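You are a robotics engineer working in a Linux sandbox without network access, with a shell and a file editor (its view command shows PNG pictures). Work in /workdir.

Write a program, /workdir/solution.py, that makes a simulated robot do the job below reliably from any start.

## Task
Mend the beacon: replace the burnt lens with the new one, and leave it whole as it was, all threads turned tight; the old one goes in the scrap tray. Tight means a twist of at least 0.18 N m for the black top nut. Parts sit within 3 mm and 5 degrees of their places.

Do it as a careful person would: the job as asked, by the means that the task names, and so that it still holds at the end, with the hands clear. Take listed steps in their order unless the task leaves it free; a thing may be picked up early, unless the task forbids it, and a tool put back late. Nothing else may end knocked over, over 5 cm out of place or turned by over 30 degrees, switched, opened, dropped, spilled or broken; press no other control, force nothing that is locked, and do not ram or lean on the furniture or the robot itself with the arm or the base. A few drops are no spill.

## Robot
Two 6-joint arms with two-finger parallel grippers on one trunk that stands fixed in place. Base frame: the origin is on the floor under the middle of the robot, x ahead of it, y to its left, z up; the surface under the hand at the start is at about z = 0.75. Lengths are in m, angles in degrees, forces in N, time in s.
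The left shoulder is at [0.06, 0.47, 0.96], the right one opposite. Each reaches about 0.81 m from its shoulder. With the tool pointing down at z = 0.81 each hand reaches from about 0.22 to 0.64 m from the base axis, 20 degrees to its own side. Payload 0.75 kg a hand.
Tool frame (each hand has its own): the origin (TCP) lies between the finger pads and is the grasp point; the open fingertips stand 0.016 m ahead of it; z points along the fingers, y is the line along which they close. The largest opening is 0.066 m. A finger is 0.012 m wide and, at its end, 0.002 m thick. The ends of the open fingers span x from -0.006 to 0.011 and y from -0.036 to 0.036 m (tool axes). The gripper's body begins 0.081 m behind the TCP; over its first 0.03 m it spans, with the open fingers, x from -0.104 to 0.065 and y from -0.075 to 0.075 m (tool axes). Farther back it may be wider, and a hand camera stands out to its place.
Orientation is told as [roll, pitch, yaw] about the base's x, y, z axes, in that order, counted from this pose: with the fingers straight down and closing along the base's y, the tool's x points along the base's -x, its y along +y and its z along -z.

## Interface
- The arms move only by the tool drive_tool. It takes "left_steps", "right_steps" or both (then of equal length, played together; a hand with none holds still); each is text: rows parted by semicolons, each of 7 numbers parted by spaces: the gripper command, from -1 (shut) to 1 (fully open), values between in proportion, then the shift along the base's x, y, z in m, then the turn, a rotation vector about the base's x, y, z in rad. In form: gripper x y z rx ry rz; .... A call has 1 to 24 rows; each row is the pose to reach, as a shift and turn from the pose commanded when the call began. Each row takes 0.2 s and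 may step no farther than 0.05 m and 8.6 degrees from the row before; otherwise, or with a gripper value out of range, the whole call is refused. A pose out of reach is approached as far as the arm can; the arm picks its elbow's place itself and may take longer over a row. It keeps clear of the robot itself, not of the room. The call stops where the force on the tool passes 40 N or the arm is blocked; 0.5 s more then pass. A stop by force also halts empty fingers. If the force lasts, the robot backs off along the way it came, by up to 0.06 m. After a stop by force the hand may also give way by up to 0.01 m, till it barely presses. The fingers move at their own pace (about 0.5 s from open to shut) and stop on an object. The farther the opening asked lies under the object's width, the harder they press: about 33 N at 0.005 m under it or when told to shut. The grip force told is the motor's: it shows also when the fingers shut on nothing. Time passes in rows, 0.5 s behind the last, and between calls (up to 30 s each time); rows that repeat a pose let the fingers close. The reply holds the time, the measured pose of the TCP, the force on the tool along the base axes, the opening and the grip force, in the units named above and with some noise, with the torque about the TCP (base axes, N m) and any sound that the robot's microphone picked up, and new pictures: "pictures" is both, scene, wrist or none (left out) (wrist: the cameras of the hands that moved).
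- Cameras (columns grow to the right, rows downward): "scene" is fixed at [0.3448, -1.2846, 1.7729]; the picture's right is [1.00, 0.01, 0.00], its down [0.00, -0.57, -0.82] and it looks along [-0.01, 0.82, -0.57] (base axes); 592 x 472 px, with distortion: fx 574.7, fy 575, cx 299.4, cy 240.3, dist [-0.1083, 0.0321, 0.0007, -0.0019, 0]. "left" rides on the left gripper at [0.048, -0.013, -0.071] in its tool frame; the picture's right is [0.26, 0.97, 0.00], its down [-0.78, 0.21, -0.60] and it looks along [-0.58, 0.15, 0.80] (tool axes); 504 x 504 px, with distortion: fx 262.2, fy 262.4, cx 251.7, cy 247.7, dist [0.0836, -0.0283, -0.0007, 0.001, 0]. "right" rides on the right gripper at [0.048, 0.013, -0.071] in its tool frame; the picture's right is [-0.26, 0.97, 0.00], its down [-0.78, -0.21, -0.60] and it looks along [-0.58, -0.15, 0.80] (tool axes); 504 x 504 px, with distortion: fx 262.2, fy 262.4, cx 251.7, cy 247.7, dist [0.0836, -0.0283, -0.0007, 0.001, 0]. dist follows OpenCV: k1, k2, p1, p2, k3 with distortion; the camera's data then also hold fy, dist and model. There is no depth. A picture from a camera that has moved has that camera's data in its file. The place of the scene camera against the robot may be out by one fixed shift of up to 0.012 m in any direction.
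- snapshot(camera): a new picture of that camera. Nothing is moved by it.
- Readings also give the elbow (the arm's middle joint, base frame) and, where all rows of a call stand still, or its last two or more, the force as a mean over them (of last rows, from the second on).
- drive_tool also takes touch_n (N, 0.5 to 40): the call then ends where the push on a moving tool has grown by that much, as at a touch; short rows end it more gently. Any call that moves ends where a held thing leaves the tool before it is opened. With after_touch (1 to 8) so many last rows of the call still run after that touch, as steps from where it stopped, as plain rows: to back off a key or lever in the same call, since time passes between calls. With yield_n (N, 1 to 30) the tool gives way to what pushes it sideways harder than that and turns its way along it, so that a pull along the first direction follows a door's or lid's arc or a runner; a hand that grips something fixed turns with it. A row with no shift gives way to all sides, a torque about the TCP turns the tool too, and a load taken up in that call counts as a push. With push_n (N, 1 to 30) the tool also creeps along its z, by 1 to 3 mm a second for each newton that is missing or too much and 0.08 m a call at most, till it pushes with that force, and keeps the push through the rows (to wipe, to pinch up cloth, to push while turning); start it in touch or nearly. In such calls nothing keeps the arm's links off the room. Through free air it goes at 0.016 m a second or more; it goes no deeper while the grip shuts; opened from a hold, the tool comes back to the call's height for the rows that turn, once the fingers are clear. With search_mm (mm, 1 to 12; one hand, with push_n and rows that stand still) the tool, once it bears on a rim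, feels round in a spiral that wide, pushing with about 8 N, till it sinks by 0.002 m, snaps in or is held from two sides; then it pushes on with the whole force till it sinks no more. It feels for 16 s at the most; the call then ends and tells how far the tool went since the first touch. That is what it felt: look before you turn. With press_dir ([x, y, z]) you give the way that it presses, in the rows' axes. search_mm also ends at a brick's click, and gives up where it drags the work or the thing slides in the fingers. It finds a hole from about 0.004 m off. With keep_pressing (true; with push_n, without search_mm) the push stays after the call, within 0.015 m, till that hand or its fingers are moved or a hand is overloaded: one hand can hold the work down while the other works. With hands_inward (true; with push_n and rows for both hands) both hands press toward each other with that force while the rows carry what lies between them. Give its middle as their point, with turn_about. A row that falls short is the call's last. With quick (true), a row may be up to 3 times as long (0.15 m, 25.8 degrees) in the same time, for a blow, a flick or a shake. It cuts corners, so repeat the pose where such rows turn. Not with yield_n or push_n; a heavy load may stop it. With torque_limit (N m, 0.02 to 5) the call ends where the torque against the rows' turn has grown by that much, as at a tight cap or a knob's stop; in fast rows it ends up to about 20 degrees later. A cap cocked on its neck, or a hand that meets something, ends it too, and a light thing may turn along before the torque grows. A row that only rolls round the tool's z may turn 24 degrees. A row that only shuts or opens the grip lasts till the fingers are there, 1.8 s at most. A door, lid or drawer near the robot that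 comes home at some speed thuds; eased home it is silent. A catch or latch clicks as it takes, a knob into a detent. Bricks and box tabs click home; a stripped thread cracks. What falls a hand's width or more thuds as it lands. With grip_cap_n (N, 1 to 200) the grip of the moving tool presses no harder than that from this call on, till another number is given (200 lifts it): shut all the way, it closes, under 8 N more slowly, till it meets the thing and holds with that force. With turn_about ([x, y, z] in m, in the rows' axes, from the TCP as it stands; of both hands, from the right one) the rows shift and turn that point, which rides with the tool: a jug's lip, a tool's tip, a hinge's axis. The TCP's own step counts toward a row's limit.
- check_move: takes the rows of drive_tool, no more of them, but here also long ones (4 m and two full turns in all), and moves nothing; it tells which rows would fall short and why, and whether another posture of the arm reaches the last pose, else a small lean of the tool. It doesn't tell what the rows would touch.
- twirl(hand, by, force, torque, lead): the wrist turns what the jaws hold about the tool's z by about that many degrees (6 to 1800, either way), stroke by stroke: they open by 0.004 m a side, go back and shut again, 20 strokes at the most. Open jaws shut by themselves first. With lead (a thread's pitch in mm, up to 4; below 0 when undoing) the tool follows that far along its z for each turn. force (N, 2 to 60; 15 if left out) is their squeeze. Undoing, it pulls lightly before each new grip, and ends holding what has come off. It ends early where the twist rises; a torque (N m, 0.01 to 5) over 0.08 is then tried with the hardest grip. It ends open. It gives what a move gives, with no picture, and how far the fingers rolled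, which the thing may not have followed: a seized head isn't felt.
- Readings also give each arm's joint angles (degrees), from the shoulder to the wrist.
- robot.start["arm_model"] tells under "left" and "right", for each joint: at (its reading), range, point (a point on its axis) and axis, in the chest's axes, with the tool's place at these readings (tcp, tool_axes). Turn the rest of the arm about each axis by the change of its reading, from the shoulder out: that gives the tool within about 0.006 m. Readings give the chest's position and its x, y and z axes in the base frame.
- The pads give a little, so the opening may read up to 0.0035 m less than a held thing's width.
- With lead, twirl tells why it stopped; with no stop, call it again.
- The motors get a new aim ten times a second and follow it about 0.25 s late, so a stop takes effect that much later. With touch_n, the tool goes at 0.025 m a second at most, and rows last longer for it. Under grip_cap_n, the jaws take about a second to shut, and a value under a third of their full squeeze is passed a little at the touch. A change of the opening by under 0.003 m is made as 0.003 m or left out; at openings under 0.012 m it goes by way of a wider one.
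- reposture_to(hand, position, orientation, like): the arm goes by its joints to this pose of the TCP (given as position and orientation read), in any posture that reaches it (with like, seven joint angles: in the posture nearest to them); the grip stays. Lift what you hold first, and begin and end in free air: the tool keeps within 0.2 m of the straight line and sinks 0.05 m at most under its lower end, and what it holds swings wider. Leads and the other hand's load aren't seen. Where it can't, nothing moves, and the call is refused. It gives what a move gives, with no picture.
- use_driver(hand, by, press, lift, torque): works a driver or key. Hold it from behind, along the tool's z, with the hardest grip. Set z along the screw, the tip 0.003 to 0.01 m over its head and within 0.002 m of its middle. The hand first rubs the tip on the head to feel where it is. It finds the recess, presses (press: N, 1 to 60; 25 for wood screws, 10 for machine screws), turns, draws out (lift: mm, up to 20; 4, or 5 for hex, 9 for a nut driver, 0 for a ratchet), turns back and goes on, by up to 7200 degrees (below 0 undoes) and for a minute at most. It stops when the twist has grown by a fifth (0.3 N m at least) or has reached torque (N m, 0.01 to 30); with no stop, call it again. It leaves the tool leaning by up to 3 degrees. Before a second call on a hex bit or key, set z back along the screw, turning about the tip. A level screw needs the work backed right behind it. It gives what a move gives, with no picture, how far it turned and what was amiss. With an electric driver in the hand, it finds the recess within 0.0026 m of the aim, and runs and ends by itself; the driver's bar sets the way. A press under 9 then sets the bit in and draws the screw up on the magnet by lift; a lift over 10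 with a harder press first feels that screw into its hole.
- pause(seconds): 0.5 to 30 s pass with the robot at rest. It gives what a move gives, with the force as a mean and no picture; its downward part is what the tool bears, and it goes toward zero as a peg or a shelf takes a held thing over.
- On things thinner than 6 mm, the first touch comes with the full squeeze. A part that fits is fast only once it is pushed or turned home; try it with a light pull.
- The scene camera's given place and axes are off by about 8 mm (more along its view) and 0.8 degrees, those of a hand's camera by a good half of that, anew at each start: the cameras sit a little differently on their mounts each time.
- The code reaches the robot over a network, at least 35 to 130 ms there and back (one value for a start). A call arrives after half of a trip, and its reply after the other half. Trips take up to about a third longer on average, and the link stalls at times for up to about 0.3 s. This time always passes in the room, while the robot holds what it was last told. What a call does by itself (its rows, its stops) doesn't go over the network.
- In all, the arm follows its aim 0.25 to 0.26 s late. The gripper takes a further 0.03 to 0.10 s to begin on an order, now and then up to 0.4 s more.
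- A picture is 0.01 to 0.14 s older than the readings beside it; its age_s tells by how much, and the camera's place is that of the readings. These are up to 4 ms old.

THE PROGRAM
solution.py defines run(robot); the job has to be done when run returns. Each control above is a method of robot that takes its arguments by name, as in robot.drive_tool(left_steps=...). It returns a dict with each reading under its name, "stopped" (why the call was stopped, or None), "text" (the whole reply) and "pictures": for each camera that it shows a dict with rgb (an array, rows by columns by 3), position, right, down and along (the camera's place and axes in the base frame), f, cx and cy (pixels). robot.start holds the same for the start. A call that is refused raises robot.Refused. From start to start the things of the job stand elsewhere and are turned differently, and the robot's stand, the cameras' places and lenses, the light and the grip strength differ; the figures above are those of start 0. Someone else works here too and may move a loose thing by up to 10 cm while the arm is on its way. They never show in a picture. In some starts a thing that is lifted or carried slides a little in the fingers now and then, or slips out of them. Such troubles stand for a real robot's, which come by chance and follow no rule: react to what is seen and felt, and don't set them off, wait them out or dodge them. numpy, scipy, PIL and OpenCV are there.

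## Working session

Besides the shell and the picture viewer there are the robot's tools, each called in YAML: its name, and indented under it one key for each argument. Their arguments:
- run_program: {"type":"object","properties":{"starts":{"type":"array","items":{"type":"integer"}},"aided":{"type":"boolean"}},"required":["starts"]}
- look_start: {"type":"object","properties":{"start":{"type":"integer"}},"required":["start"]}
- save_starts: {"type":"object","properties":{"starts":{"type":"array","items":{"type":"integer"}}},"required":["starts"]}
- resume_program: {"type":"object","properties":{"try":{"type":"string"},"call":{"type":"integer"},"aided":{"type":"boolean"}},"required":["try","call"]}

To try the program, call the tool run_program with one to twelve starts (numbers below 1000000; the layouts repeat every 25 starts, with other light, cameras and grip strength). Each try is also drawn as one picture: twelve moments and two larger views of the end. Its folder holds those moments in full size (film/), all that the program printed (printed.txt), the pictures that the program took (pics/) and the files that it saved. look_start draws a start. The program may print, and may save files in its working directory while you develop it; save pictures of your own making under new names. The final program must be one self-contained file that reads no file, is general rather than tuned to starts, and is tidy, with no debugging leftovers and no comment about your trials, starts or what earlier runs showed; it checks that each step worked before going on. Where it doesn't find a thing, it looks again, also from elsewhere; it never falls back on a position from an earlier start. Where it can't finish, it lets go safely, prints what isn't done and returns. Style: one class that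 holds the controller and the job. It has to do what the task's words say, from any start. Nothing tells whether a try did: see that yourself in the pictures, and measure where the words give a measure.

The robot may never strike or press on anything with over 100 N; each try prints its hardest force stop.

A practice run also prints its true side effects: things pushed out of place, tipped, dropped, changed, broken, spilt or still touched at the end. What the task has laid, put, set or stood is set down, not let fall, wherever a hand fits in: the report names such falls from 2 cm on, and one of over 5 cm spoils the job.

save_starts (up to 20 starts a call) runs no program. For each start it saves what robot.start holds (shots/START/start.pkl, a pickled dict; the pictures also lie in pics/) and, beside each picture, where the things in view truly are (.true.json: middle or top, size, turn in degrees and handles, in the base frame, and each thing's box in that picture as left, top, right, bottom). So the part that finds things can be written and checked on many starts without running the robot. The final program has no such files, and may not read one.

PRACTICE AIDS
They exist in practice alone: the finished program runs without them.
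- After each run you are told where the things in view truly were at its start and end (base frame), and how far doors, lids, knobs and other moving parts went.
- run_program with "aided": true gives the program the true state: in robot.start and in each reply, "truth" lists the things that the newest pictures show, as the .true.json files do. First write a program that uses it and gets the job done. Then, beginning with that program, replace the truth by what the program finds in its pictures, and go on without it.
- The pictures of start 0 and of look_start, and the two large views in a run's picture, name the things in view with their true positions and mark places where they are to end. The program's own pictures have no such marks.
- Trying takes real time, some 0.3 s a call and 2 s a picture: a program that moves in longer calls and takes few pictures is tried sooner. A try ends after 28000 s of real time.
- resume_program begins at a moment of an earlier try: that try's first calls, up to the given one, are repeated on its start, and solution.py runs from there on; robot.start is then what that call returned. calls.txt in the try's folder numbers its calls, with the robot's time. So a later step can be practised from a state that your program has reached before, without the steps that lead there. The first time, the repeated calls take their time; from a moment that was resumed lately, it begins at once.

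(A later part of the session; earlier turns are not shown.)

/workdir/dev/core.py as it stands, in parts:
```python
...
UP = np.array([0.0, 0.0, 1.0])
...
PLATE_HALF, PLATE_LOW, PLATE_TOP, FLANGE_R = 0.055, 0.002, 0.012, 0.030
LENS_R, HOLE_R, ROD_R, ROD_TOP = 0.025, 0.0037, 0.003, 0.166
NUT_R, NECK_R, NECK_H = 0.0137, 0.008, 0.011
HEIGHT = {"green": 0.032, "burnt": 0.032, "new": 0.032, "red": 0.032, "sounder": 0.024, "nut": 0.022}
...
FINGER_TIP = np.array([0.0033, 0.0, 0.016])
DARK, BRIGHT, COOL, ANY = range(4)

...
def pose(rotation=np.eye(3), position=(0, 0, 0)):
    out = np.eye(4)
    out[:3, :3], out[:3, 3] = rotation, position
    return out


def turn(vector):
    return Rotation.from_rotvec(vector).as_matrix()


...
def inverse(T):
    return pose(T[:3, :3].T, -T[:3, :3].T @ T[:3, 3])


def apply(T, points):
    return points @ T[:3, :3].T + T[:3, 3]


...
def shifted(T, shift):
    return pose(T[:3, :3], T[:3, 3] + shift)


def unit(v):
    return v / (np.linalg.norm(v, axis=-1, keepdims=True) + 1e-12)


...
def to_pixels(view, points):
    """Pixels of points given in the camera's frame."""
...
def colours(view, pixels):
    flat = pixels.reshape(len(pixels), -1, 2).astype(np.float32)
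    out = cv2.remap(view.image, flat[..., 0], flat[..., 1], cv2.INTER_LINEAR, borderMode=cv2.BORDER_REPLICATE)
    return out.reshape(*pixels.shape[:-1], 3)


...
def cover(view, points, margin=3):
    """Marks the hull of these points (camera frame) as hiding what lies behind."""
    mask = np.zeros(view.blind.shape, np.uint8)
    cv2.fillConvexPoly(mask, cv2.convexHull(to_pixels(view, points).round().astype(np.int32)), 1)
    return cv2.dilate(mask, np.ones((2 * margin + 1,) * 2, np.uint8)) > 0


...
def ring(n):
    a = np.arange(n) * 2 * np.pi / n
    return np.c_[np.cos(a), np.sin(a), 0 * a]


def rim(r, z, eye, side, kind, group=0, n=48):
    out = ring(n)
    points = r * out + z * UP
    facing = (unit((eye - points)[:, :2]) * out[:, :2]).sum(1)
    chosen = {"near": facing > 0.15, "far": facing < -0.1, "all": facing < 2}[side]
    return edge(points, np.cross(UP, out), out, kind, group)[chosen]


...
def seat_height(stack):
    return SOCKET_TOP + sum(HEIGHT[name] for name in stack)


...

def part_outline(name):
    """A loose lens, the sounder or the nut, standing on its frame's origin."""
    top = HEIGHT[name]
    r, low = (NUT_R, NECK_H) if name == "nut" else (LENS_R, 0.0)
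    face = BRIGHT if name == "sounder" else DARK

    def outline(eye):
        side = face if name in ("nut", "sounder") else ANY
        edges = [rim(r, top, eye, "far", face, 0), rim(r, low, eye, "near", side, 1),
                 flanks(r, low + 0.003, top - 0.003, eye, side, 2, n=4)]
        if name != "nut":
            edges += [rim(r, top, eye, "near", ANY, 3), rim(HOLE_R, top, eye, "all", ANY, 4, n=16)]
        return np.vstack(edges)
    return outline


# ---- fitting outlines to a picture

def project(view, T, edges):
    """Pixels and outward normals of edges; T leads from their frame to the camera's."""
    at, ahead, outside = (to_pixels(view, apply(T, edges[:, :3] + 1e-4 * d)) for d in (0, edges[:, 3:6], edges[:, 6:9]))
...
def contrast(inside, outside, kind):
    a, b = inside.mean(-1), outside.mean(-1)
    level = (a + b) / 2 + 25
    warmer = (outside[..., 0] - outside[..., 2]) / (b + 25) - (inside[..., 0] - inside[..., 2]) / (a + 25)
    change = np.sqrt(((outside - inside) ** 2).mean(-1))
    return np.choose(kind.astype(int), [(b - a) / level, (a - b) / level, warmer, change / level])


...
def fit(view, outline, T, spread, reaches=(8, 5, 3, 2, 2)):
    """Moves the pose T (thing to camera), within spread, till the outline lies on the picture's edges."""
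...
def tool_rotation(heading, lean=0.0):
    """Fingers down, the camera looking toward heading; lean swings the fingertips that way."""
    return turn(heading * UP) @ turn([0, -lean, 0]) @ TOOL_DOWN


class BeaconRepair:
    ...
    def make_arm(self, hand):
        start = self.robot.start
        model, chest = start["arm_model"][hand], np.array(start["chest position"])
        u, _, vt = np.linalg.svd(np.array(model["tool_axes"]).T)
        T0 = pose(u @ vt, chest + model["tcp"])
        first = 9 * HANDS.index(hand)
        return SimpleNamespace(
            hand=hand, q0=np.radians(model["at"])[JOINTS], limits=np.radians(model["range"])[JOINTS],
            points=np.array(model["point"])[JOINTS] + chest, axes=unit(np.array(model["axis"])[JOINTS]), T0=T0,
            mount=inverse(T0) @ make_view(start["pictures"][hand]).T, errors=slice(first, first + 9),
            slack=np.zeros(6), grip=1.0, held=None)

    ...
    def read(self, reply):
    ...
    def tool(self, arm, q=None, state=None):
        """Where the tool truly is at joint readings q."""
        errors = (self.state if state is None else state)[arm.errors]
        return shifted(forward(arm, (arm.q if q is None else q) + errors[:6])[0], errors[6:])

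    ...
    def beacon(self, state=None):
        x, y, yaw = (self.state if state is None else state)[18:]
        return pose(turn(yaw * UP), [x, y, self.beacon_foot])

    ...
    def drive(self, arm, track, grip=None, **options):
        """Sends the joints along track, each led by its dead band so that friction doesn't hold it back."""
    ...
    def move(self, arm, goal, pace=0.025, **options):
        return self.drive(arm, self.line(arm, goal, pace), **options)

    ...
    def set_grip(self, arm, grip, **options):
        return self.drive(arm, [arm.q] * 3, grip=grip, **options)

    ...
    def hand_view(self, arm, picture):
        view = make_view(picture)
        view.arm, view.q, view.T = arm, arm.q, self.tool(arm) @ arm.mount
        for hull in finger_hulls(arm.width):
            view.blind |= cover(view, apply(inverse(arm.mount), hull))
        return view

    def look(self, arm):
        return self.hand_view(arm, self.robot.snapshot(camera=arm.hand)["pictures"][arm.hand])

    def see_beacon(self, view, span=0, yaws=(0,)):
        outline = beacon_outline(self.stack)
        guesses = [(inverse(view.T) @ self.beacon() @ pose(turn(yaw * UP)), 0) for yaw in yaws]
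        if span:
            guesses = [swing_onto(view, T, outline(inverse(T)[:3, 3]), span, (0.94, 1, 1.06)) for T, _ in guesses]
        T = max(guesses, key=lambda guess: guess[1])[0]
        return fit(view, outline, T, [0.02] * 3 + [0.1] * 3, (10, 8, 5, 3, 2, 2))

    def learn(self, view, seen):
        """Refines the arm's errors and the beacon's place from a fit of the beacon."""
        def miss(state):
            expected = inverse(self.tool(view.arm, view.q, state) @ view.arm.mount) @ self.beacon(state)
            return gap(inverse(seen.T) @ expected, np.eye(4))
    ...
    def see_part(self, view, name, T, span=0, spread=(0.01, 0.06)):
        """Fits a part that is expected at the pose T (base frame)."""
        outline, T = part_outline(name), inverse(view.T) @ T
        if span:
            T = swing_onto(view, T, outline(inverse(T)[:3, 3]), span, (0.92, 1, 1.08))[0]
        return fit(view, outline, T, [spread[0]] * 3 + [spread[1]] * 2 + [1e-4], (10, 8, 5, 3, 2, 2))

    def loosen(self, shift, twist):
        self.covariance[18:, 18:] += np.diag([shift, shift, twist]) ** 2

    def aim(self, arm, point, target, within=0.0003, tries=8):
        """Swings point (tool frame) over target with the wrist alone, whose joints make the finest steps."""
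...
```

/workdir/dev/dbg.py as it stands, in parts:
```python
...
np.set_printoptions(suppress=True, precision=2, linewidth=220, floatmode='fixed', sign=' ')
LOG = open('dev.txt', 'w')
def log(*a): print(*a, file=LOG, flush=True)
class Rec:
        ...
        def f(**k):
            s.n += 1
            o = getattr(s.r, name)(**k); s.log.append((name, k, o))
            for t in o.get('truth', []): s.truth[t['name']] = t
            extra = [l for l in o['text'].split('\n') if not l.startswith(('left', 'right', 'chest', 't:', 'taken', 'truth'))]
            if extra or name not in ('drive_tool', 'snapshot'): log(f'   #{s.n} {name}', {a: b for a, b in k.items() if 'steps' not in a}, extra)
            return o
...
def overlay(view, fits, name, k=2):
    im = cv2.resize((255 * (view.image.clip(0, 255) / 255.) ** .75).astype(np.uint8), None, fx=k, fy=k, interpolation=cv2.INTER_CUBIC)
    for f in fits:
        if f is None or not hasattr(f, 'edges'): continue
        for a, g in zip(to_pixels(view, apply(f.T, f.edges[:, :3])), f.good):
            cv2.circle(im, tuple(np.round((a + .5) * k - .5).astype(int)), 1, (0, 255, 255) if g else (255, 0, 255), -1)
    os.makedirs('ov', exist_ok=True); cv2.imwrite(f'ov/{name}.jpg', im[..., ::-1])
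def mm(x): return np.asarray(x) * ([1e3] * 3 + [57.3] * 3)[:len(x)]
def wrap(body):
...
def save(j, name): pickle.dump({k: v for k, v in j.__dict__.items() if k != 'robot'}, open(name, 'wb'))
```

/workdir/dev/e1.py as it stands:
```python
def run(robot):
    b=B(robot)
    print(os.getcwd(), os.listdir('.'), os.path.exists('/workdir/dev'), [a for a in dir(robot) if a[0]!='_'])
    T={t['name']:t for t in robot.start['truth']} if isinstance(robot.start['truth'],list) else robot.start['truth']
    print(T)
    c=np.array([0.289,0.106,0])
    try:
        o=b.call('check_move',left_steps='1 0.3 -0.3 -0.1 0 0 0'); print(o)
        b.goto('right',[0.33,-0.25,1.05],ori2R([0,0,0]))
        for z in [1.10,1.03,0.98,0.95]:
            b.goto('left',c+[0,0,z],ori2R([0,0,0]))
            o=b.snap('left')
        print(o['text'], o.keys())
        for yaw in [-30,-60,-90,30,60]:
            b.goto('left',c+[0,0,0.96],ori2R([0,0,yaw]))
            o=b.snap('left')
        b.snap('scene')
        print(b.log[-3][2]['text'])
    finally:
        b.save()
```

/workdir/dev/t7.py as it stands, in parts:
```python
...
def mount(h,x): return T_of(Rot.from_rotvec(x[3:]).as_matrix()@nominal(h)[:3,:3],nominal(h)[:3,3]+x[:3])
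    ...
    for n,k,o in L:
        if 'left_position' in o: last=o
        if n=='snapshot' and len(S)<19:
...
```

```bash
cd /workdir && cat runs/010_start9/dev.txt | cut -c1-260
```

```text
   #1 pause {'seconds': 0.5} []
   2 score 0.95 146 [-0.00 -0.01  0.01 -0.02  0.00 -0.00] [  281.58   104.04 -1211.56] direct 
   4 score 0.95 145 [ 0.25 -0.12 -0.88  0.16 -0.06  0.06] [  281.95   107.75 -1176.95] direct 
   6 score 0.92 126 [-0.01  0.90 -0.40  0.00 -0.12 -0.09] [  271.87   108.28 -1198.37] direct 
part 0.93 [ 124.84   95.28    3.50] [ 0.42  0.41]
picked 13 foot [ 124.84   95.28    3.50] tilt [ 0.42  0.41] w 0.0479 F [-0.50  0.80  0.50]
   held 0.85 [  1.49   0.87  28.20] [-0.48  0.40] [0.07, -0.1, -0.02, -0.19, -0.17]
   15 score 0.00 0  [  271.87   108.28 -1198.37] direct [ 126.30  101.36  198.01]
   held 0.84 [  1.39   0.79  28.37] [-0.71  0.64] [0.02, -0.05, 0.54, -0.78, -0.17]
   17 score 0.83 90 [ 0.13  0.50 -0.54  0.28  0.13  0.06] [  271.85   106.45 -1199.77] direct [  39.77    0.14  188.98]
   held 0.79 [-0.11  1.11 29.09] [ 2.34 -0.27] [0.02, -0.16, -0.97, 0.2, 0.01]
   19 score 0.93 115 [-0.08  0.31 -0.33  0.22 -0.04  0.08] [  270.75   106.09 -1203.81] direct [  0.63  -0.53 189.56]
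hover 21 foot [ -0.37  -0.88 170.07] tilt [-0.17  0.13] w 0.0479 F [ 0.80 -0.50  0.80]
   held 0.78 [-0.15  1.11 29.29] [ 2.28 -0.29] [-0.0, -0.11, -1.15, 0.19, 0.09]
   22 score 0.91 102 [-0.03  0.14 -0.98  0.19  0.08  0.02] [  270.52   106.00 -1203.87] direct [ -0.62  -1.21 168.73]
aimed 0 in 5 27 foot [ -0.10   0.19 167.19] tilt [-0.27 -0.01] w 0.0479 F [-1.80  2.40  0.80]
   #28 drive_tool {'touch_n': 4} ["stopped in row 5 (left hand): the force on the tool changed by as much as was asked; the commanded pose now lies on the row's line, as far along as the tool got"]
down 28 foot [  0.24  -1.21 166.41] tilt [-0.37  0.20] w 0.0479 F [-0.20  0.40  0.10]
   held 0.75 [-0.20  1.11 29.34] [ 2.34 -0.22] [-0.03, -0.15, nan, 0.17, -0.18]
   29 score 0.91 102 [ 0.04  0.08 -0.74  0.14 -0.05  0.01] [  270.61   106.20 -1204.27] direct [ -0.17  -1.38 165.52]
   T [('eacon base', [0.288, 0.11, 0.833], -66.0, 0), ('red lens', [0.289, 0.108, 0.932], -69.0, 3)]
   #30 drive_tool {'push_n': 6, 'search_mm': 4} ['the left tool went since the first touch: [-0.0003, 0.0025, -0.0635]']
searched 30 foot [   0.21    0.06  103.60] tilt [ 0.66 -0.42] w 0.0479 F [-1.40  0.70  2.30]
   held 0.75 [-0.16  1.15 29.14] [ 2.43 -0.52] [0.04, -0.15, 0.61, 0.06, -0.03]
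   31 score 0.86 88 [-0.13  0.01 -0.97  0.00  0.38  0.07] [  270.57   103.77 -1205.50] direct [  0.29  -0.14 102.40]
   T [('eacon base', [0.288, 0.11, 0.833], -66.0, 0), ('red lens', [0.288, 0.11, 0.869], -69.0, 4)]
hover 34 foot [   1.45    0.47  170.00] tilt [-0.02  0.21] w 0.0476 F [ 1.70  0.00 -0.10]
   held 0.75 [-0.17  1.13 29.38] [ 2.55 -0.50] [0.01, -0.14, nan, 0.08, 0.06]
   35 score 0.93 104 [ 0.03  0.11 -0.70  0.20  0.00  0.02] [  270.44   104.28 -1206.25] direct [  1.14  -0.08 169.00]
aimed 0.001 in 8 43 foot [  1.49  -1.44 166.86] tilt [-0.16  0.51] w 0.0476 F [ 0.10  0.10 -0.50]
   #44 drive_tool {'touch_n': 4} ["stopped in row 5 (left hand): the force on the tool changed by as much as was asked; the commanded pose now lies on the row's line, as far along as the tool got"]
down 44 foot [  1.24  -1.85 165.89] tilt [-0.08  0.70] w 0.0476 F [ 0.10 -0.50  2.00]
   held 0.75 [-0.18  1.13 29.38] [ 2.55 -0.50] [0.02, -0.14, nan, 0.05, 0.01]
   45 score 0.92 103 [-0.02  0.11 -0.03  0.21  0.02 -0.00] [  270.53   104.19 -1206.25] direct [  0.67  -1.87 165.85]
   T [('eacon base', [0.288, 0.11, 0.833], -66.0, 0), ('red lens', [0.29, 0.108, 0.932], -71.0, 3)]
   #46 drive_tool {'push_n': 6, 'search_mm': 4} ['the left tool went since the first touch: [0.0, 0.0004, -0.0093]', 'stopped in row 2 (left hand): it sank and bears again, or is held from two sides; the commanded pose is now the measured one']
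searched 46 foot [  1.02  -0.12 156.11] tilt [-0.02  0.40] w 0.0476 F [ 0.00 -0.20  3.40]
   held 0.76 [-0.16  1.09 29.37] [ 2.53 -0.38] [0.01, -0.11, -1.14, 0.04, 0.02]
   47 score 0.93 103 [ 0.01  0.05 -0.60  0.09 -0.02  0.01] [  270.61   104.45 -1205.83] direct [  0.69  -0.41 155.48]
   T [('eacon base', [0.288, 0.11, 0.833], -66.0, 0), ('red lens', [0.289, 0.109, 0.922], -71.0, 3)]
hover 50 foot [   0.41    0.53  171.80] tilt [-0.15  0.02] w 0.0476 F [ 0.80 -0.80  0.80]
   held 0.76 [-0.14  1.11 29.32] [ 2.52 -0.42] [0.04, -0.1, -1.17, 0.06, 0.08]
   51 score 0.93 104 [ 0.01  0.14  0.15  0.25  0.02 -0.00] [  270.43   104.58 -1206.77] direct [ -0.02   0.20 172.00]
aimed 0.002 in 7 58 foot [  1.79  -0.08 168.54] tilt [-0.46 -0.12] w 0.0476 F [ 0.40 -2.30  0.20]
down 59 foot [   1.42    0.28  152.16] tilt [-0.40 -0.24] w 0.0476 F [-0.20  0.70  0.40]
   held 0.76 [-0.17  1.04 29.38] [ 2.54 -0.28] [0.0, 0.01, -0.78, 0.18, 0.12]
   60 score 0.95 106 [ 0.01  0.03 -0.44  0.06 -0.02  0.01] [  270.50   104.56 -1206.86] direct [   1.23    0.20  151.63]
   T [('eacon base', [0.288, 0.11, 0.833], -66.0, 0), ('red lens', [0.29, 0.11, 0.918], -71.0, 3)]
hover 63 foot [ -1.06  -1.31 170.69] tilt [-0.18  0.10] w 0.0476 F [-0.40 -0.10  1.10]
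   held 0.76 [-0.16  1.12 29.37] [ 2.54 -0.44] [0.01, -0.12, -1.12, 0.09, 0.01]
   64 score 0.94 105 [ 0.01  0.08 -0.18  0.16 -0.02 -0.00] [  270.54   104.65 -1207.17] direct [ -1.50  -1.38 170.48]
aimed 0 in 8 72 foot [   0.17    0.30  168.28] tilt [-0.67 -0.57] w 0.0476 F [ 0.30  1.20 -0.10]
   #73 drive_tool {'touch_n': 4} ["stopped in row 5 (left hand): the force on the tool changed by as much as was asked; the commanded pose now lies on the row's line, as far along as the tool got"]
down 73 foot [ -0.08  -1.15 165.94] tilt [-0.59 -0.28] w 0.0476 F [ 0.70  0.30 -0.80]
   held 0.76 [-0.17  1.10 29.38] [ 2.55 -0.42] [0.01, -0.12, -1.12, 0.09, -0.0]
   74 score 0.91 102 [-0.02  0.11 -0.45  0.15  0.01 -0.00] [  270.45   104.47 -1205.69] direct [ -0.33  -1.08 165.45]
   T [('eacon base', [0.288, 0.11, 0.833], -66.0, 0), ('red lens', [0.288, 0.108, 0.932], -71.0, 3)]
   #75 drive_tool {'push_n': 6, 'search_mm': 4} ['the left tool went since the first touch: [-0.0012, 0.0022, -0.0635]']
searched 75 foot [  0.19   0.91  92.83] tilt [-1.22  0.10] w 0.0476 F [ 1.80 -1.80  1.10]
   held 0.84 [-0.04  1.10 29.20] [ 2.48 -0.46] [0.02, -0.06, 0.96, 0.19, 0.31]
   76 score 0.93 93 [-0.03 -0.08 -0.57 -0.19  0.05  0.03] [  270.54   103.45 -1206.84] direct [  0.30   1.35  92.32]
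   T [('eacon base', [0.288, 0.11, 0.833], -66.0, 0), ('red lens', [0.288, 0.111, 0.859], -70.0, 2)]
hover 79 foot [ -1.53   0.70 171.65] tilt [-0.00  0.20] w 0.0476 F [ 0.00 -0.50  1.10]
   held 0.75 [-0.13  1.14 29.33] [ 2.54 -0.49] [0.0, -0.02, nan, 0.1, 0.06]
   80 score 0.92 102 [ 0.02  0.13 -0.00  0.25  0.08 -0.00] [  270.41   104.09 -1206.54] direct [ -1.77  -0.24 171.50]
aimed -0.0015 in 8 88 foot [ -1.33   0.48 168.32] tilt [ 0.50  0.30] w 0.0476 F [-0.60  1.40 -0.10]
   #89 drive_tool {'touch_n': 4} ["stopped in row 9 (left hand): the force on the tool changed by as much as was asked; the commanded pose now lies on the row's line, as far along as the tool got"]
down 89 foot [  0.25  -0.20 156.04] tilt [ 0.36  0.47] w 0.0476 F [-0.10 -1.00  0.60]
   held 0.79 [-0.11  1.15 29.31] [ 2.51 -0.53] [0.01, -0.09, -1.1, 0.08, 0.04]
   90 score 0.94 103 [ 0.04  0.04 -0.37  0.10 -0.13 -0.01] [  270.72   104.17 -1206.22] direct [ -0.37   0.02 155.67]
   T [('eacon base', [0.288, 0.11, 0.833], -66.0, 0), ('red lens', [0.289, 0.109, 0.922], -70.0, 4)]
calls 92
```

```bash
cd /workdir && ls runs/010_start9/pics/*.png | tr '\n' ' '; python - <<'E'
import cv2,numpy as np,glob
P='runs/010_start9/'
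def c(f,x,y,w,k): return cv2.resize(cv2.imread(P+f)[y-w:y+w,x-w:x+w],None,fx=k,fy=k,interpolation=cv2.INTER_CUBIC)
fs=sorted(glob.glob(P+'pics/*left.png'))
g=lambda im:(255*(im/255.)**.6).astype(np.uint8)
ims=[c('ov/15.jpg',494,440,200,1.5),c('ov/17.jpg',494,440,200,1.5),c('ov/19.jpg',494,440,200,1.5)]
raw=[g(c(f[len(P):],247,220,100,3)) for f in fs[4:7]]
cv2.imwrite('v/a.png',np.vstack([np.hstack(ims),np.hstack(raw)]))
E
```

```text
runs/010_start9/pics/172_left.png runs/010_start9/pics/174_left.png runs/010_start9/pics/176_left.png runs/010_start9/pics/179_left.png runs/010_start9/pics/186_left.png runs/010_start9/pics/188_left.png runs/010_start9/pics/190_left.png runs/010_start9/pics/193_left.png runs/010_start9/pics/200_left.png runs/010_start9/pics/203_left.png runs/010_start9/pics/207_left.png runs/010_start9/pics/217_left.png runs/010_start9/pics/219_left.png runs/010_start9/pics/223_left.png runs/010_start9/pics/233_left.png runs/010_start9/pics/237_left.png runs/010_start9/pics/247_left.png runs/010_start9/pics/249_left.png runs/010_start9/pics/254_left.png runs/010_start9/pics/264_left.png 
```

View /workdir/v/a.png

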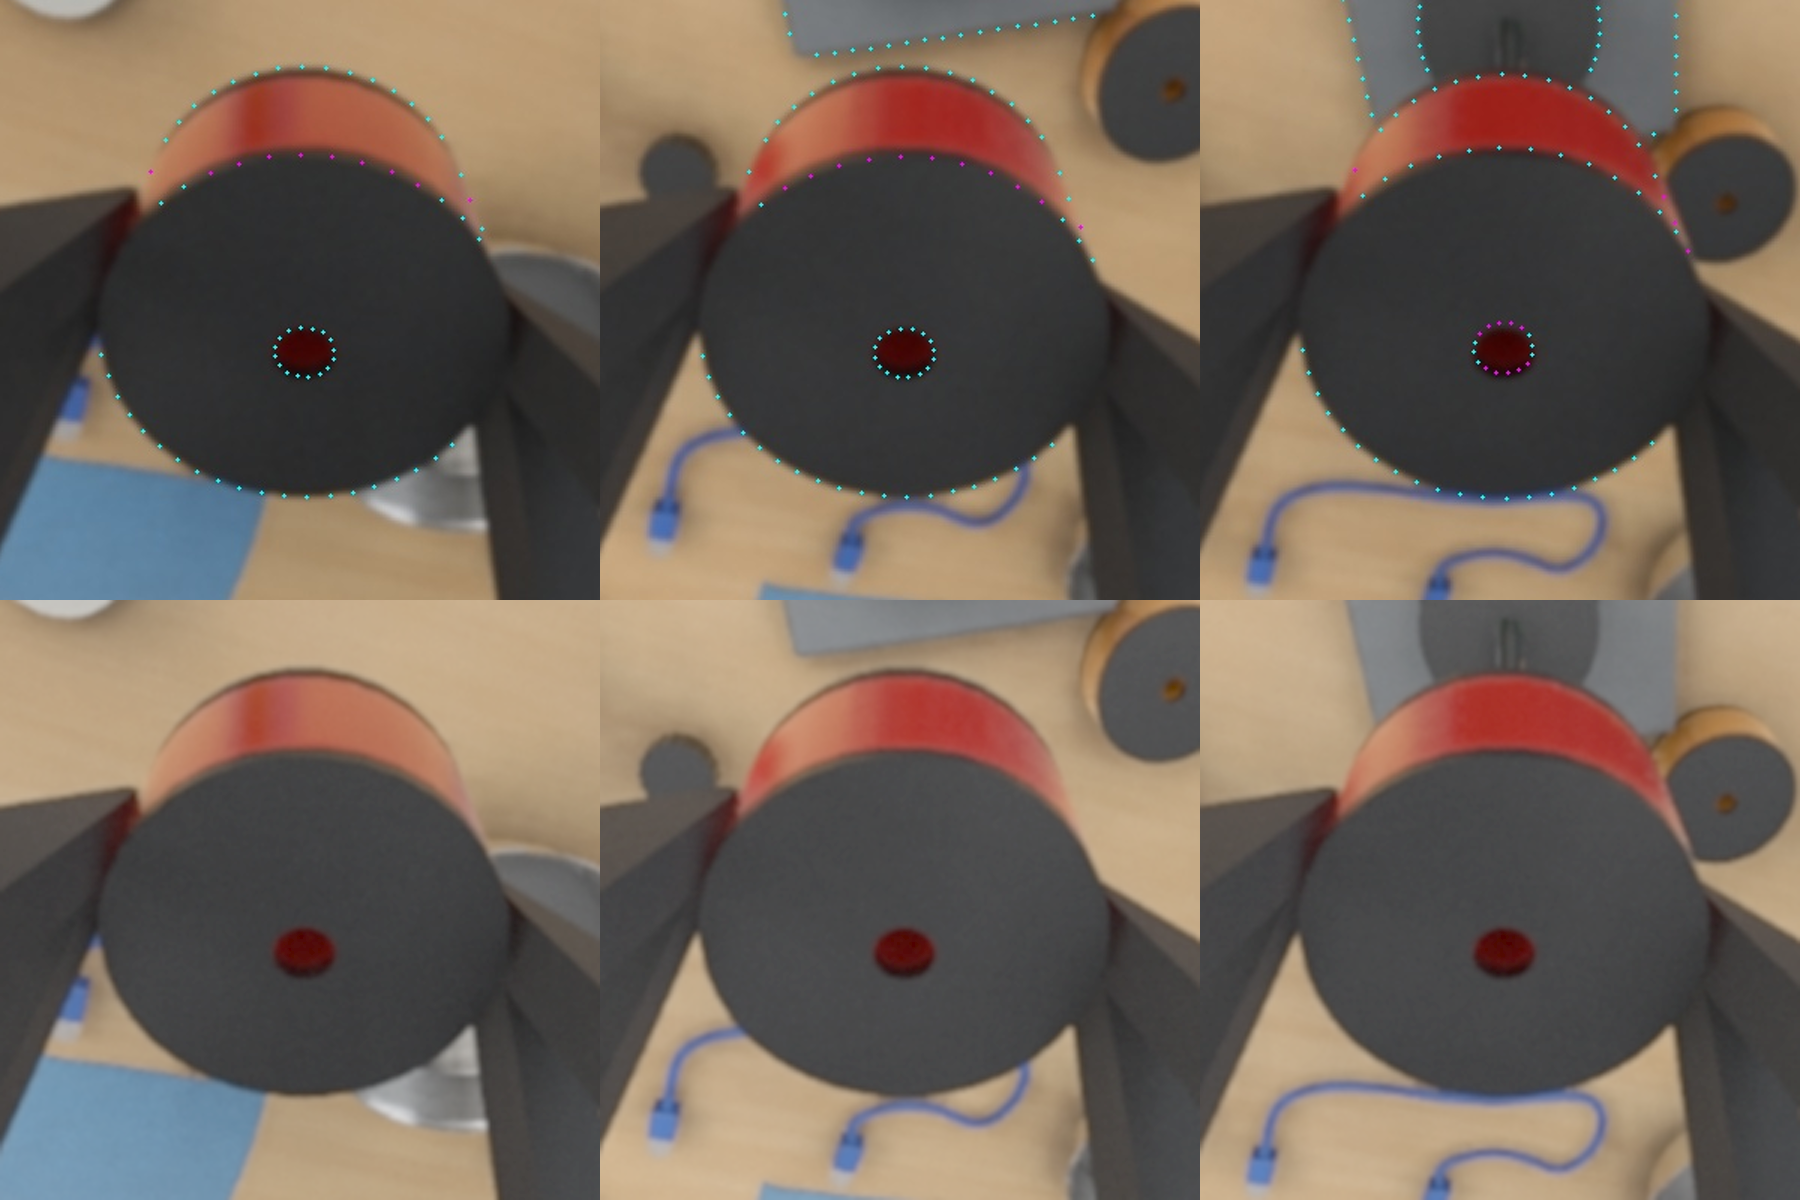

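```bash
cd /workdir && cat > dev/off.py <<'E'
import sys,pickle,os
sys.path.insert(0,'/workdir/dev')
src=open('/workdir/dev/core.py').read()+open('/workdir/dev/dbg.py').read().replace("LOG = open('dev.txt', 'w')","LOG = sys.stdout").replace("'ov'","'/workdir/v'").replace("f'ov/","f'/workdir/v/")
exec(src)
def load(run,job='job.pkl'):
    L=pickle.load(open(f'/workdir/runs/{run}/log.pkl','rb'))
    j=BeaconRepair.__new__(BeaconRepair); j.__dict__.update(pickle.load(open(f'/workdir/runs/{run}/{job}','rb')))
    return L,j
def view_at(L,j,n,hand='left'):
    k=n
    while 'left_position' not in L[k][2]: k-=1
    j.read(L[k][2]); return j.hand_view(j.arms[hand],L[n][2]['pictures'][hand])
E
python - <<'E'
exec(open('/workdir/dev/off.py').read())
L,j=load('010_start9'); a=j.arms['left']
for n in (15,17):
    v=view_at(L,j,n)
    ol=lambda eye:np.vstack([rim(LENS_R,.032,eye,'far',DARK,0,96),rim(LENS_R,0,eye,'near',DARK,1),rim(HOLE_R,.032,eye,'all',ANY,4,16)])
    T=inverse(a.mount)@pose(np.diag([-1,1,-1.]),[.0015,.0008,.0283])
    p=fit(v,ol,T,[.004]*3+[.05]*2+[1e-4],(3,2,2)); H=a.mount@p.T; print(p.score,mm(H[:3,3]),np.degrees(H[:2,2]))
    eye=inverse(p.T)[:3,3]; d=unit(eye*[1,1,0])
    zs=np.arange(-.004,.0361,.0005)
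    pr=np.mean([colours(v,to_pixels(v,apply(p.T,LENS_R*(turn(t*UP)@d)+zs[:,None]*UP))[None])[0] for t in np.linspace(-.3,.3,7)],0)
    print([(round(z*1e3,1),int(c[0])) for z,c in zip(zs,pr) if z<.006 or z>.026])
v=view_at(L,j,19); print([(round(z*1e3,1),int(c[0])) for z,c in zip(zs,np.mean([colours(v,to_pixels(v,apply(p.T,LENS_R*(turn(t*UP)@d)+zs[:,None]*UP))[None])[0] for t in np.linspace(-.3,.3,7)],0)) if z<.006 or z>.026])
E
```

```text
1.0 [  1.48   0.87  28.29] [-0.76  0.50]
[(np.float64(-4.0), 165), (np.float64(-3.5), 164), (np.float64(-3.0), 163), (np.float64(-2.5), 160), (np.float64(-2.0), 156), (np.float64(-1.5), 152), (np.float64(-1.0), 144), (np.float64(-0.5), 135), (np.float64(0.0), 125), (np.float64(0.5), 114), (np.float64(1.0), 103), (np.float64(1.5), 93), (np.float64(2.0), 87), (np.float64(2.5), 82), (np.float64(3.0), 82), (np.float64(3.5), 86), (np.float64(4.0), 92), (np.float64(4.5), 100), (np.float64(5.0), 110), (np.float64(5.5), 118), (np.float64(26.5), 140), (np.float64(27.0), 137), (np.float64(27.5), 132), (np.float64(28.0), 124), (np.float64(28.5), 113), (np.float64(29.0), 100), (np.float64(29.5), 85), (np.float64(30.0), 71), (np.float64(30.5), 60), (np.float64(31.0), 51), (np.float64(31.5), 45), (np.float64(32.0), 39), (np.float64(32.5), 35), (np.float64(33.0), 32), (np.float64(33.5), 30), (np.float64(34.0), 29), (np.float64(34.5), 28), (np.float64(35.0), 28), (np.float64(35.5), 28), (np.float64(36.0), 28)]
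1.0 [  1.41   0.79  28.41] [-0.90  0.69]
[(np.float64(-4.0), 125), (np.float64(-3.5), 126), (np.float64(-3.0), 127), (np.float64(-2.5), 126), (np.float64(-2.0), 124), (np.float64(-1.5), 121), (np.float64(-1.0), 115), (np.float64(-0.5), 109), (np.float64(0.0), 101), (np.float64(0.5), 93), (np.float64(1.0), 86), (np.float64(1.5), 80), (np.float64(2.0), 77), (np.float64(2.5), 76), (np.float64(3.0), 80), (np.float64(3.5), 86), (np.float64(4.0), 94), (np.float64(4.5), 103), (np.float64(5.0), 113), (np.float64(5.5), 121), (np.float64(26.5), 142), (np.float64(27.0), 138), (np.float64(27.5), 132), (np.float64(28.0), 122), (np.float64(28.5), 108), (np.float64(29.0), 92), (np.float64(29.5), 77), (np.float64(30.0), 63), (np.float64(30.5), 52), (np.float64(31.0), 46), (np.float64(31.5), 41), (np.float64(32.0), 38), (np.float64(32.5), 36), (np.float64(33.0), 35), (np.float64(33.5), 34), (np.float64(34.0), 33), (np.float64(34.5), 33), (np.float64(35.0), 33), (np.float64(35.5), 33), (np.float64(36.0), 33)]
[(np.float64(-4.0), 38), (np.float64(-3.5), 39), (np.float64(-3.0), 39), (np.float64(-2.5), 39), (np.float64(-2.0), 39), (np.float64(-1.5), 40), (np.float64(-1.0), 40), (np.float64(-0.5), 41), (np.float64(0.0), 42), (np.float64(0.5), 43), (np.float64(1.0), 45), (np.float64(1.5), 49), (np.float64(2.0), 54), (np.float64(2.5), 60), (np.float64(3.0), 68), (np.float64(3.5), 77), (np.float64(4.0), 87), (np.float64(4.5), 96), (np.float64(5.0), 105), (np.float64(5.5), 112), (np.float64(26.5), 131), (np.float64(27.0), 128), (np.float64(27.5), 122), (np.float64(28.0), 112), (np.float64(28.5), 99), (np.float64(29.0), 83), (np.float64(29.5), 68), (np.float64(30.0), 54), (np.float64(30.5), 44), (np.float64(31.0), 39), (np.float64(31.5), 35), (np.float64(32.0), 34), (np.float64(32.5), 33), (np.float64(33.0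), 33), (np.float64(33.5), 33), (np.float64(34.0), 32), (np.float64(34.5), 32), (np.float64(35.0), 32), (np.float64(35.5), 32), (np.float64(36.0), 32)]
```

```bash
cd /workdir && python - <<'E'
s=open('dev/core.py').read()
i=s.index('def part_outline'); k=s.index('# ---- fitting outlines')
s=s[:i]+'''def part_outline(name):
    """A loose lens, the sounder or the nut, standing on its frame's origin."""
    top = HEIGHT[name]

    def outline(eye):
        if name == "nut":
            return np.vstack([rim(NUT_R, top, eye, "far", DARK, 0), rim(NUT_R, NECK_H, eye, "near", DARK, 1)])
        edges = [rim(HOLE_R, top, eye, "all", ANY, 4, n=16)]
        if name == "sounder":
            edges += [rim(LENS_R, top, eye, "far", ANY, 0), rim(LENS_R, 0, eye, "near", ANY, 1)]
        elif name == "burnt":
            edges += [rim(LENS_R, top, eye, "far", DARK, 0), rim(LENS_R, 0, eye, "near", DARK, 1)]
        else:
            edges += [rim(LENS_R, top, eye, "far", DARK, 0), rim(LENS_R, BAND, eye, "near", BRIGHT, 1),
                      rim(LENS_R, top - BAND, eye, "near", DARK, 3)]
        return np.vstack(edges)
    return outline


'''+s[k:]
s=s.replace("LENS_R, HOLE_R, ROD_R, ROD_TOP = 0.025, 0.0037, 0.003, 0.166","LENS_R, BAND, HOLE_R, ROD_R, ROD_TOP = 0.025, 0.003, 0.0037, 0.003, 0.166")
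open('dev/core.py','w').write(s)
E
python - <<'E'
exec(open('/workdir/dev/off.py').read())
import warnings; warnings.simplefilter('ignore')
L,j=load('010_start9'); a=j.arms['left']
def go(n,name,z):
    v=view_at(L,j,n)
    p=j.see_part(v,name,j.tool(a)@pose(np.diag([-1,1,-1.]),[.0015,.0008,z]),span=12,spread=(.004,.05)); H=a.mount@p.T
    print(n,name,'%.2f'%p.score,mm(H[:3,3]),np.degrees(H[:2,2]),np.array([p.miss[p.good&(p.edges[:,10]==g)].mean() for g in range(5)]),mm(np.sqrt(np.diag(p.covariance))))
for n in (15,17,19,22,29,31,35,76): go(n,'red',.028)
L,_=load('009_start9')
for n in (10,12,15,17): go(n,'nut',.029)
for n in (30,32,35,37): go(n,'sounder',.022)
for n in (50,52,55,57): go(n,'red',.027)
for n in (72,74,78,80): go(n,'burnt',.029)
E
```

```text
15 red 0.97 [  0.45   0.97  29.12] [ 0.09  0.36] [-0.01 -0.07   nan  0.04 -0.25] [ 0.11  0.14  0.12  0.30  0.18  0.01]
17 red 0.97 [  0.66   1.06  28.96] [-0.16  0.21] [-0.01 -0.05   nan  0.04 -0.21] [ 0.12  0.14  0.13  0.31  0.18  0.01]
19 red 0.98 [  0.97   0.96  28.68] [-0.44  0.39] [-0.09 -0.02   nan  0.14 -0.19] [ 0.11  0.12  0.13  0.26  0.17  0.01]
22 red 0.97 [  0.98   0.91  28.75] [-0.52  0.48] [ 0.01 -0.01   nan  0.20 -0.15] [ 0.11  0.12  0.12  0.26  0.17  0.01]
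29 red 0.97 [  0.97   0.91  28.75] [-0.50  0.48] [ 0.01 -0.02   nan  0.17 -0.15] [ 0.11  0.12  0.12  0.26  0.17  0.01]
31 red 0.86 [  0.94   0.95  28.69] [-0.32  0.10] [ 0.01 -0.08   nan  0.13 -0.31] [ 0.10  0.12  0.12  0.29  0.17  0.01]
35 red 0.97 [  0.96   0.89  28.86] [-0.21  0.36] [ 0.02 -0.00   nan  0.14 -0.19] [ 0.11  0.12  0.12  0.26  0.17  0.01]
76 red 0.90 [  0.98   0.78  28.78] [-0.12  0.59] [-0.01 -0.04   nan  0.20 -0.57] [ 0.10  0.12  0.13  0.30  0.17  0.01]
10 nut 1.00 [  0.69   1.12  28.97] [ 0.20 -0.14] [-0.02  0.04   nan   nan   nan] [ 0.62  0.57  0.39  2.12  1.90  0.01]
12 nut 0.94 [  0.48   1.18  29.20] [ 0.36 -0.31] [-0.01 -0.02   nan   nan   nan] [ 0.62  0.57  0.39  2.12  1.92  0.01]
15 nut 1.00 [  0.76   1.15  28.87] [ 0.08 -0.23] [ 0.01 -0.01   nan   nan   nan] [ 0.63  0.58  0.39  2.13  1.91  0.01]
17 nut 1.00 [  0.98   1.09  28.62] [ 0.03 -0.09] [-0.02  0.12   nan   nan   nan] [ 0.62  0.57  0.39  2.11  1.88  0.01]
30 sounder 0.88 [  1.20   1.08  20.21] [-2.30  0.23] [ 0.07 -0.05   nan   nan -0.11] [ 0.11  0.11  0.15  0.41  0.43  0.01]
32 sounder 1.00 [  1.01   1.01  20.32] [ 0.18 -0.25] [ 0.03 -0.02   nan   nan -0.03] [ 0.09  0.10  0.12  0.31  0.26  0.01]
35 sounder 0.80 [-1.61  1.58 22.62] [ 2.84 -0.86] [-0.03  0.30   nan   nan -0.21] [ 0.16  0.16  0.21  0.43  0.34  0.01]
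37 sounder 0.84 [-1.42  1.44 22.50] [ 2.42 -0.60] [-0.18  0.26   nan   nan -0.18] [ 0.18  0.16  0.22  0.44  0.33  0.01]
50 red 0.89 [  0.18   1.39  26.64] [ 0.09 -1.01] [-0.01 -0.09   nan  0.16 -0.20] [ 0.10  0.13  0.12  0.30  0.16  0.01]
52 red 0.97 [  0.25   1.39  26.52] [ 0.03 -0.87] [-0.02  0.01   nan  0.17 -0.19] [ 0.11  0.13  0.12  0.28  0.17  0.01]
55 red 1.00 [-0.30  1.41 26.91] [ 0.64 -0.91] [ 0.01 -0.00   nan  0.09 -0.29] [ 0.10  0.12  0.12  0.27  0.16  0.01]
57 red 0.98 [-0.28  1.39 26.85] [ 0.63 -0.86] [ 0.07  0.00   nan  0.00 -0.21] [ 0.10  0.13  0.12  0.28  0.17  0.01]
72 burnt 0.88 [-1.86  1.31 28.22] [ 0.99 -0.47] [ 0.00 -0.02   nan   nan -0.03] [ 0.10  0.13  0.14  0.33  0.28  0.01]
74 burnt 0.98 [-1.79  1.40 28.31] [ 0.38 -0.71] [ 0.02  0.00   nan   nan -0.24] [ 0.11  0.11  0.14  0.27  0.25  0.01]
78 burnt 0.82 [-1.94  1.36 28.23] [ 0.68 -0.70] [ 0.09 -0.01   nan   nan -0.22] [ 0.10  0.13  0.18  0.29  0.27  0.01]
80 burnt 0.88 [-2.02  1.47 28.31] [ 0.70 -0.89] [ 0.04 -0.00   nan   nan -0.20] [ 0.09  0.11  0.16  0.27  0.26  0.01]
```

```bash
cd /workdir && python - <<'E'
s=open('dev/core.py').read()
s=s.replace("DARK, BRIGHT, COOL, ANY = range(4)","DARK, BRIGHT, COOL, PALE, ANY = range(5)")
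s=s.replace("[(b - a) / level, (a - b) / level, warmer, change / level])","[(b - a) / level, (a - b) / level, warmer,\n                                        (inside[..., 2] - outside[..., 2]) / level, change / level])")
s=s.replace('''[rim(LENS_R, top, eye, "far", ANY, 0), rim(LENS_R, 0, eye, "near", ANY, 1)]''','''[rim(LENS_R, top, eye, "far", PALE, 0), rim(LENS_R, 0, eye, "near", PALE, 1)]''')
open('dev/core.py','w').write(s)
E
python - <<'E'
exec(open('/workdir/dev/off.py').read())
import warnings; warnings.simplefilter('ignore')
L,j=load('010_start9'); a=j.arms['left']
def go(n,name,z):
    v=view_at(L,j,n)
    p=j.see_part(v,name,j.tool(a)@pose(np.diag([-1,1,-1.]),[.0015,.0008,z]),span=12,spread=(.004,.05)); H=a.mount@p.T
    print(n,name,'%.2f'%p.score,mm(H[:3,3]),np.degrees(H[:2,2]),np.array([p.miss[p.good&(p.edges[:,10]==g)].mean() for g in range(5)]),mm(np.sqrt(np.diag(p.covariance))))
    overlay(v,[p],'o',3); return cv2.imread('v/o.jpg')[360:960,440:1040]
L,_=load('009_start9')
cv2.imwrite('v/a.png',np.hstack([go(n,'sounder',.022) for n in (30,32,35)]))
E
```

```text
30 sounder 0.80 [  1.31   1.10  20.28] [-3.10  0.38] [-0.09  0.00   nan   nan -0.15] [ 0.11  0.12  0.18  0.44  0.44  0.01]
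32 sounder 0.90 [  1.03   1.07  20.20] [ 0.32 -0.41] [ 0.14 -0.04   nan   nan -0.00] [ 0.09  0.12  0.19  0.35  0.33  0.01]
35 sounder 1.00 [  0.86   1.07  20.37] [ 0.52 -0.43] [ 0.02 -0.13   nan   nan -0.10] [ 0.11  0.11  0.13  0.33  0.28  0.01]
```

View /workdir/v/a.png

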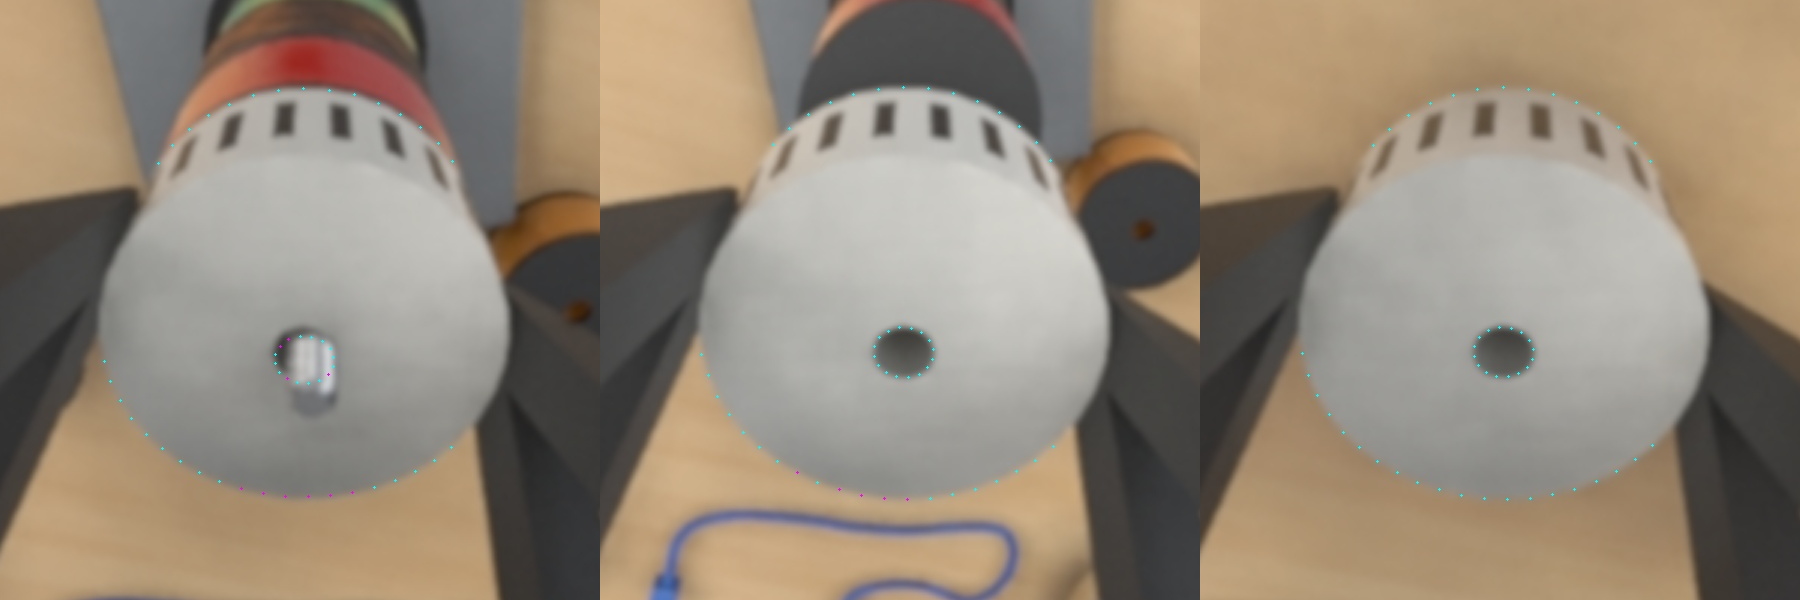

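```bash
cd /workdir && sed -i 's/\[rim(LENS_R, top, eye, "far", PALE, 0)/[rim(LENS_R, top, eye, "far", ANY, 0)/' dev/core.py && cat > dev/h1.py <<'E'
class H:
    def __init__(s,r,j): s.r,s.j,s.a=r,j,j.arms['left']
    def tr(s,*names): log('   T',[(t['name'][-10:],t['centre'],t['yaw'],t['tilt']) for t in s.r.truth.values() if any(n in t['name'] for n in names+('base',))])
    def foot(s): return apply(s.j.tool(s.a),s.a.held[:3,3])-s.j.beacon()[:3,3]
    def st(s,m): log(m,s.r.n,'foot',mm(s.foot()),'tilt',np.degrees((s.j.tool(s.a)@s.a.held)[:2,2]),'w',s.a.width,'F',s.a.force)
    def see(s,span=0,name=None):
        j,a,r=s.j,s.a,s.r
        v=j.look(a); p=None
        if name:
            p=j.see_part(v,name,j.tool(a)@a.held,span=6,spread=(.004,.03)); a.held=a.mount@p.T
            R=NUT_R if name=='nut' else LENS_R
            v.blind|=cover(v,apply(p.T,np.vstack([R*ring(24),R*ring(24)+HEIGHT[name]*UP])))
        f=j.see_beacon(v,span); overlay(v,[f,p],r.n)
        log('  ',r.n,('held %.2f'%p.score,mm(a.held[:3,3]),np.degrees(a.held[:2,2])) if p else '','score %.2f'%f.score,mm(j.learn(v,f)) if f.score>.6 else '', mm(apply(inverse(f.T),p.T[:3,3])@j.beacon()[:3,:3].T) if p else '')
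    def at(s,z,hd=0,lean=0,d=(0,0)): return pose(tool_rotation(hd,lean),s.j.beacon()[:3,3]+[*d,z])
    def pick(s,name,d,depth=.002):
        j,a,r=s.j,s.a,s.r
        P=pose(position=j.beacon()[:3,3]+[*d,0]); h=HEIGHT[name]
        j.move(a,s.at(.23,d=d)); j.move(a,s.at(h+.04,d=d))
        v=j.look(a); p=j.see_part(v,name,P,30,(.01,.02)); overlay(v,[p],r.n); P=v.T@p.T; log('part %.2f'%p.score,mm(P[:3,3]-j.beacon()[:3,3]),np.degrees(P[:2,2]))
        T=pose(tool_rotation(0),P[:3,3]+(h-depth)*UP+[.0033,0,0]); j.move(a,T); j.aim(a,FINGER_TIP,P[:3,3],.0007)
        j.set_grip(a,-1,grip_cap_n=25); a.held=inverse(j.tool(a))@P; s.st('picked')
        j.move(a,s.at(.23,d=d)); s.see(name=name)
    def over(s,z,d=(0,0)):
        j,a=s.j,s.a
        R=turn(np.cross((j.tool(a)@a.held)[:3,2],UP))@(j.tool(a)@a.held)[:3,:3]
        return pose(R,j.beacon()[:3,3]+[*d,z])@inverse(a.held)
    def enter(s,name,off=0,by=.016):
        j,a,r=s.j,s.a,s.r
        j.move(a,s.over(.185,(off,0))); j.move(a,s.over(.173,(off,0)),pace=.005); s.st('hover'); j.loosen(.001,.01); s.see(name=name)
        n=r.n; j.aim(a,a.held[:3,3],j.beacon()[:3,3]+[off,0,0],.0006); s.st('aimed in %d'%(r.n-n))
        o=j.move(a,shifted(j.tool(a),-by*UP),pace=.003,touch_n=4); s.st('down')
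        if o['stopped'] and s.foot()[2]>.164:
            o=j.drive(a,[a.q]*2,push_n=6,search_mm=4); s.st('searched')
        j.loosen(.001,.01); s.see(name=name); s.tr(name)
    def seat(s,name):
        j,a,r=s.j,s.a,s.r
        z=seat_height(j.stack)
        if s.foot()[2]>z+.008: j.move(a,s.over(z+.005),pace=.01); s.st('low')
        o=j.move(a,shifted(j.tool(a),-.014*UP),pace=.003,touch_n=4); s.st('seated')
        j.set_grip(a,1); j.move(a,shifted(j.tool(a),(.23+.75-j.tool(a)[2,3])*UP)); j.stack.append(name); j.loosen(.002,.02); s.see(); s.tr(name)
E
cat > dev/e9.py <<'E'
RESUME='/workdir/runs/010_start9/job.pkl'
def body(r,j):
    h=H(r,j); a=h.a
    h.see(name='red'); h.enter('red'); h.seat('red')
    h.pick('new',(.042,.095)); h.enter('new'); h.seat('new')
    h.pick('sounder',(.128,.024),0); h.enter('sounder'); h.seat('sounder')
    h.pick('nut',(.123,-.061),-.006); j.move(a,h.over(.19)); j.set_grip(a,-1); save(j,f'job_{r.n}.pkl')
    for off in (0,.001,.002,.003):
        h.enter('nut',off); j.move(a,shifted(j.tool(a),.015*UP),pace=.005)
    j.set_grip(a,-1)
run=wrap(body)
E
cat dev/core.py dev/dbg.py dev/h1.py dev/e9.py > solution.py
```

```text
(no output)
```

resume_program:
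  try: "010_start9"
  call: 237
  aided: true

```text
start 9: the program ran to its end; ended at 737 s after 107 calls; force stops 0; side effects: none; picture: runs/011_start9/film.png
truly, at the start (base frame, m): beacon base middle [0.289, 0.106, 0.833], turned -80.0 degrees; green lens middle [0.289, 0.106, 0.802], turned -80.0 degrees; new lens middle [0.33, 0.205, 0.766], turned -85.0 degrees; red lens middle [0.289, 0.106, 0.866], turned -80.0 degrees; white sounder middle [0.289, 0.106, 0.894], turned -80.0 degrees; black top nut middle [0.289, 0.106, 0.917], turned -80.0 degrees; burnt lens middle [0.289, 0.106, 0.834], turned -80.0 degrees; col scrap top [0.355, -0.117, 0.754], turned -83.0 degrees; scrap tray middle [0.355, -0.117, 0.764], turned -83.0 degrees; hard drive middle [0.542, -0.035, 0.76], turned -89.0 degrees; hard drive middle [0.543, -0.166, 0.76], turned -91.0 degrees; case screw middle [0.522, 0.323, 0.768], turned 10.0 degrees; steel parts dish middle [0.54, 0.335, 0.771], turned -90.0 degrees
truly, at the end (base frame, m): beacon base middle [0.288, 0.11, 0.833], turned -66.0 degrees; green lens middle [0.289, 0.11, 0.802], turned -67.0 degrees; new lens middle [0.288, 0.111, 0.866], turned -85.0 degrees; red lens middle [0.289, 0.11, 0.834], turned -69.0 degrees; white sounder middle [0.289, 0.11, 0.894], turned -72.0 degrees; black top nut middle [0.415, 0.052, 0.761], turned 105.0 degrees; burnt lens middle [0.397, -0.018, 0.766], turned -67.0 degrees; col scrap top [0.355, -0.117, 0.754], turned -83.0 degrees; scrap tray middle [0.355, -0.117, 0.764], turned -83.0 degrees; patch lead middle [0.553, 0.159, 0.753]; hard drive middle [0.542, -0.295, 0.76], turned -89.0 degrees; cross screwdriver middle [0.485, -0.455, 0.765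], turned -86.0 degrees; hard drive middle [0.542, -0.035, 0.76], turned -89.0 degrees; hard drive middle [0.543, -0.166, 0.76], turned -91.0 degrees; case screw middle [0.522, 0.323, 0.768], turned 10.0 degrees; right patch plug middle [0.618, 0.06, 0.757], turned -90.0 degrees
truly, parts that move: dock clone button slides from 0 (shut) to 2 (open) mm: -0 at the start, -0 to -0 on the way, -0 at the end; cable tester power switch slides from 0 (shut) to 12 (open) mm: 0 at the start, 0 to 0 on the way, 0 at the end
```

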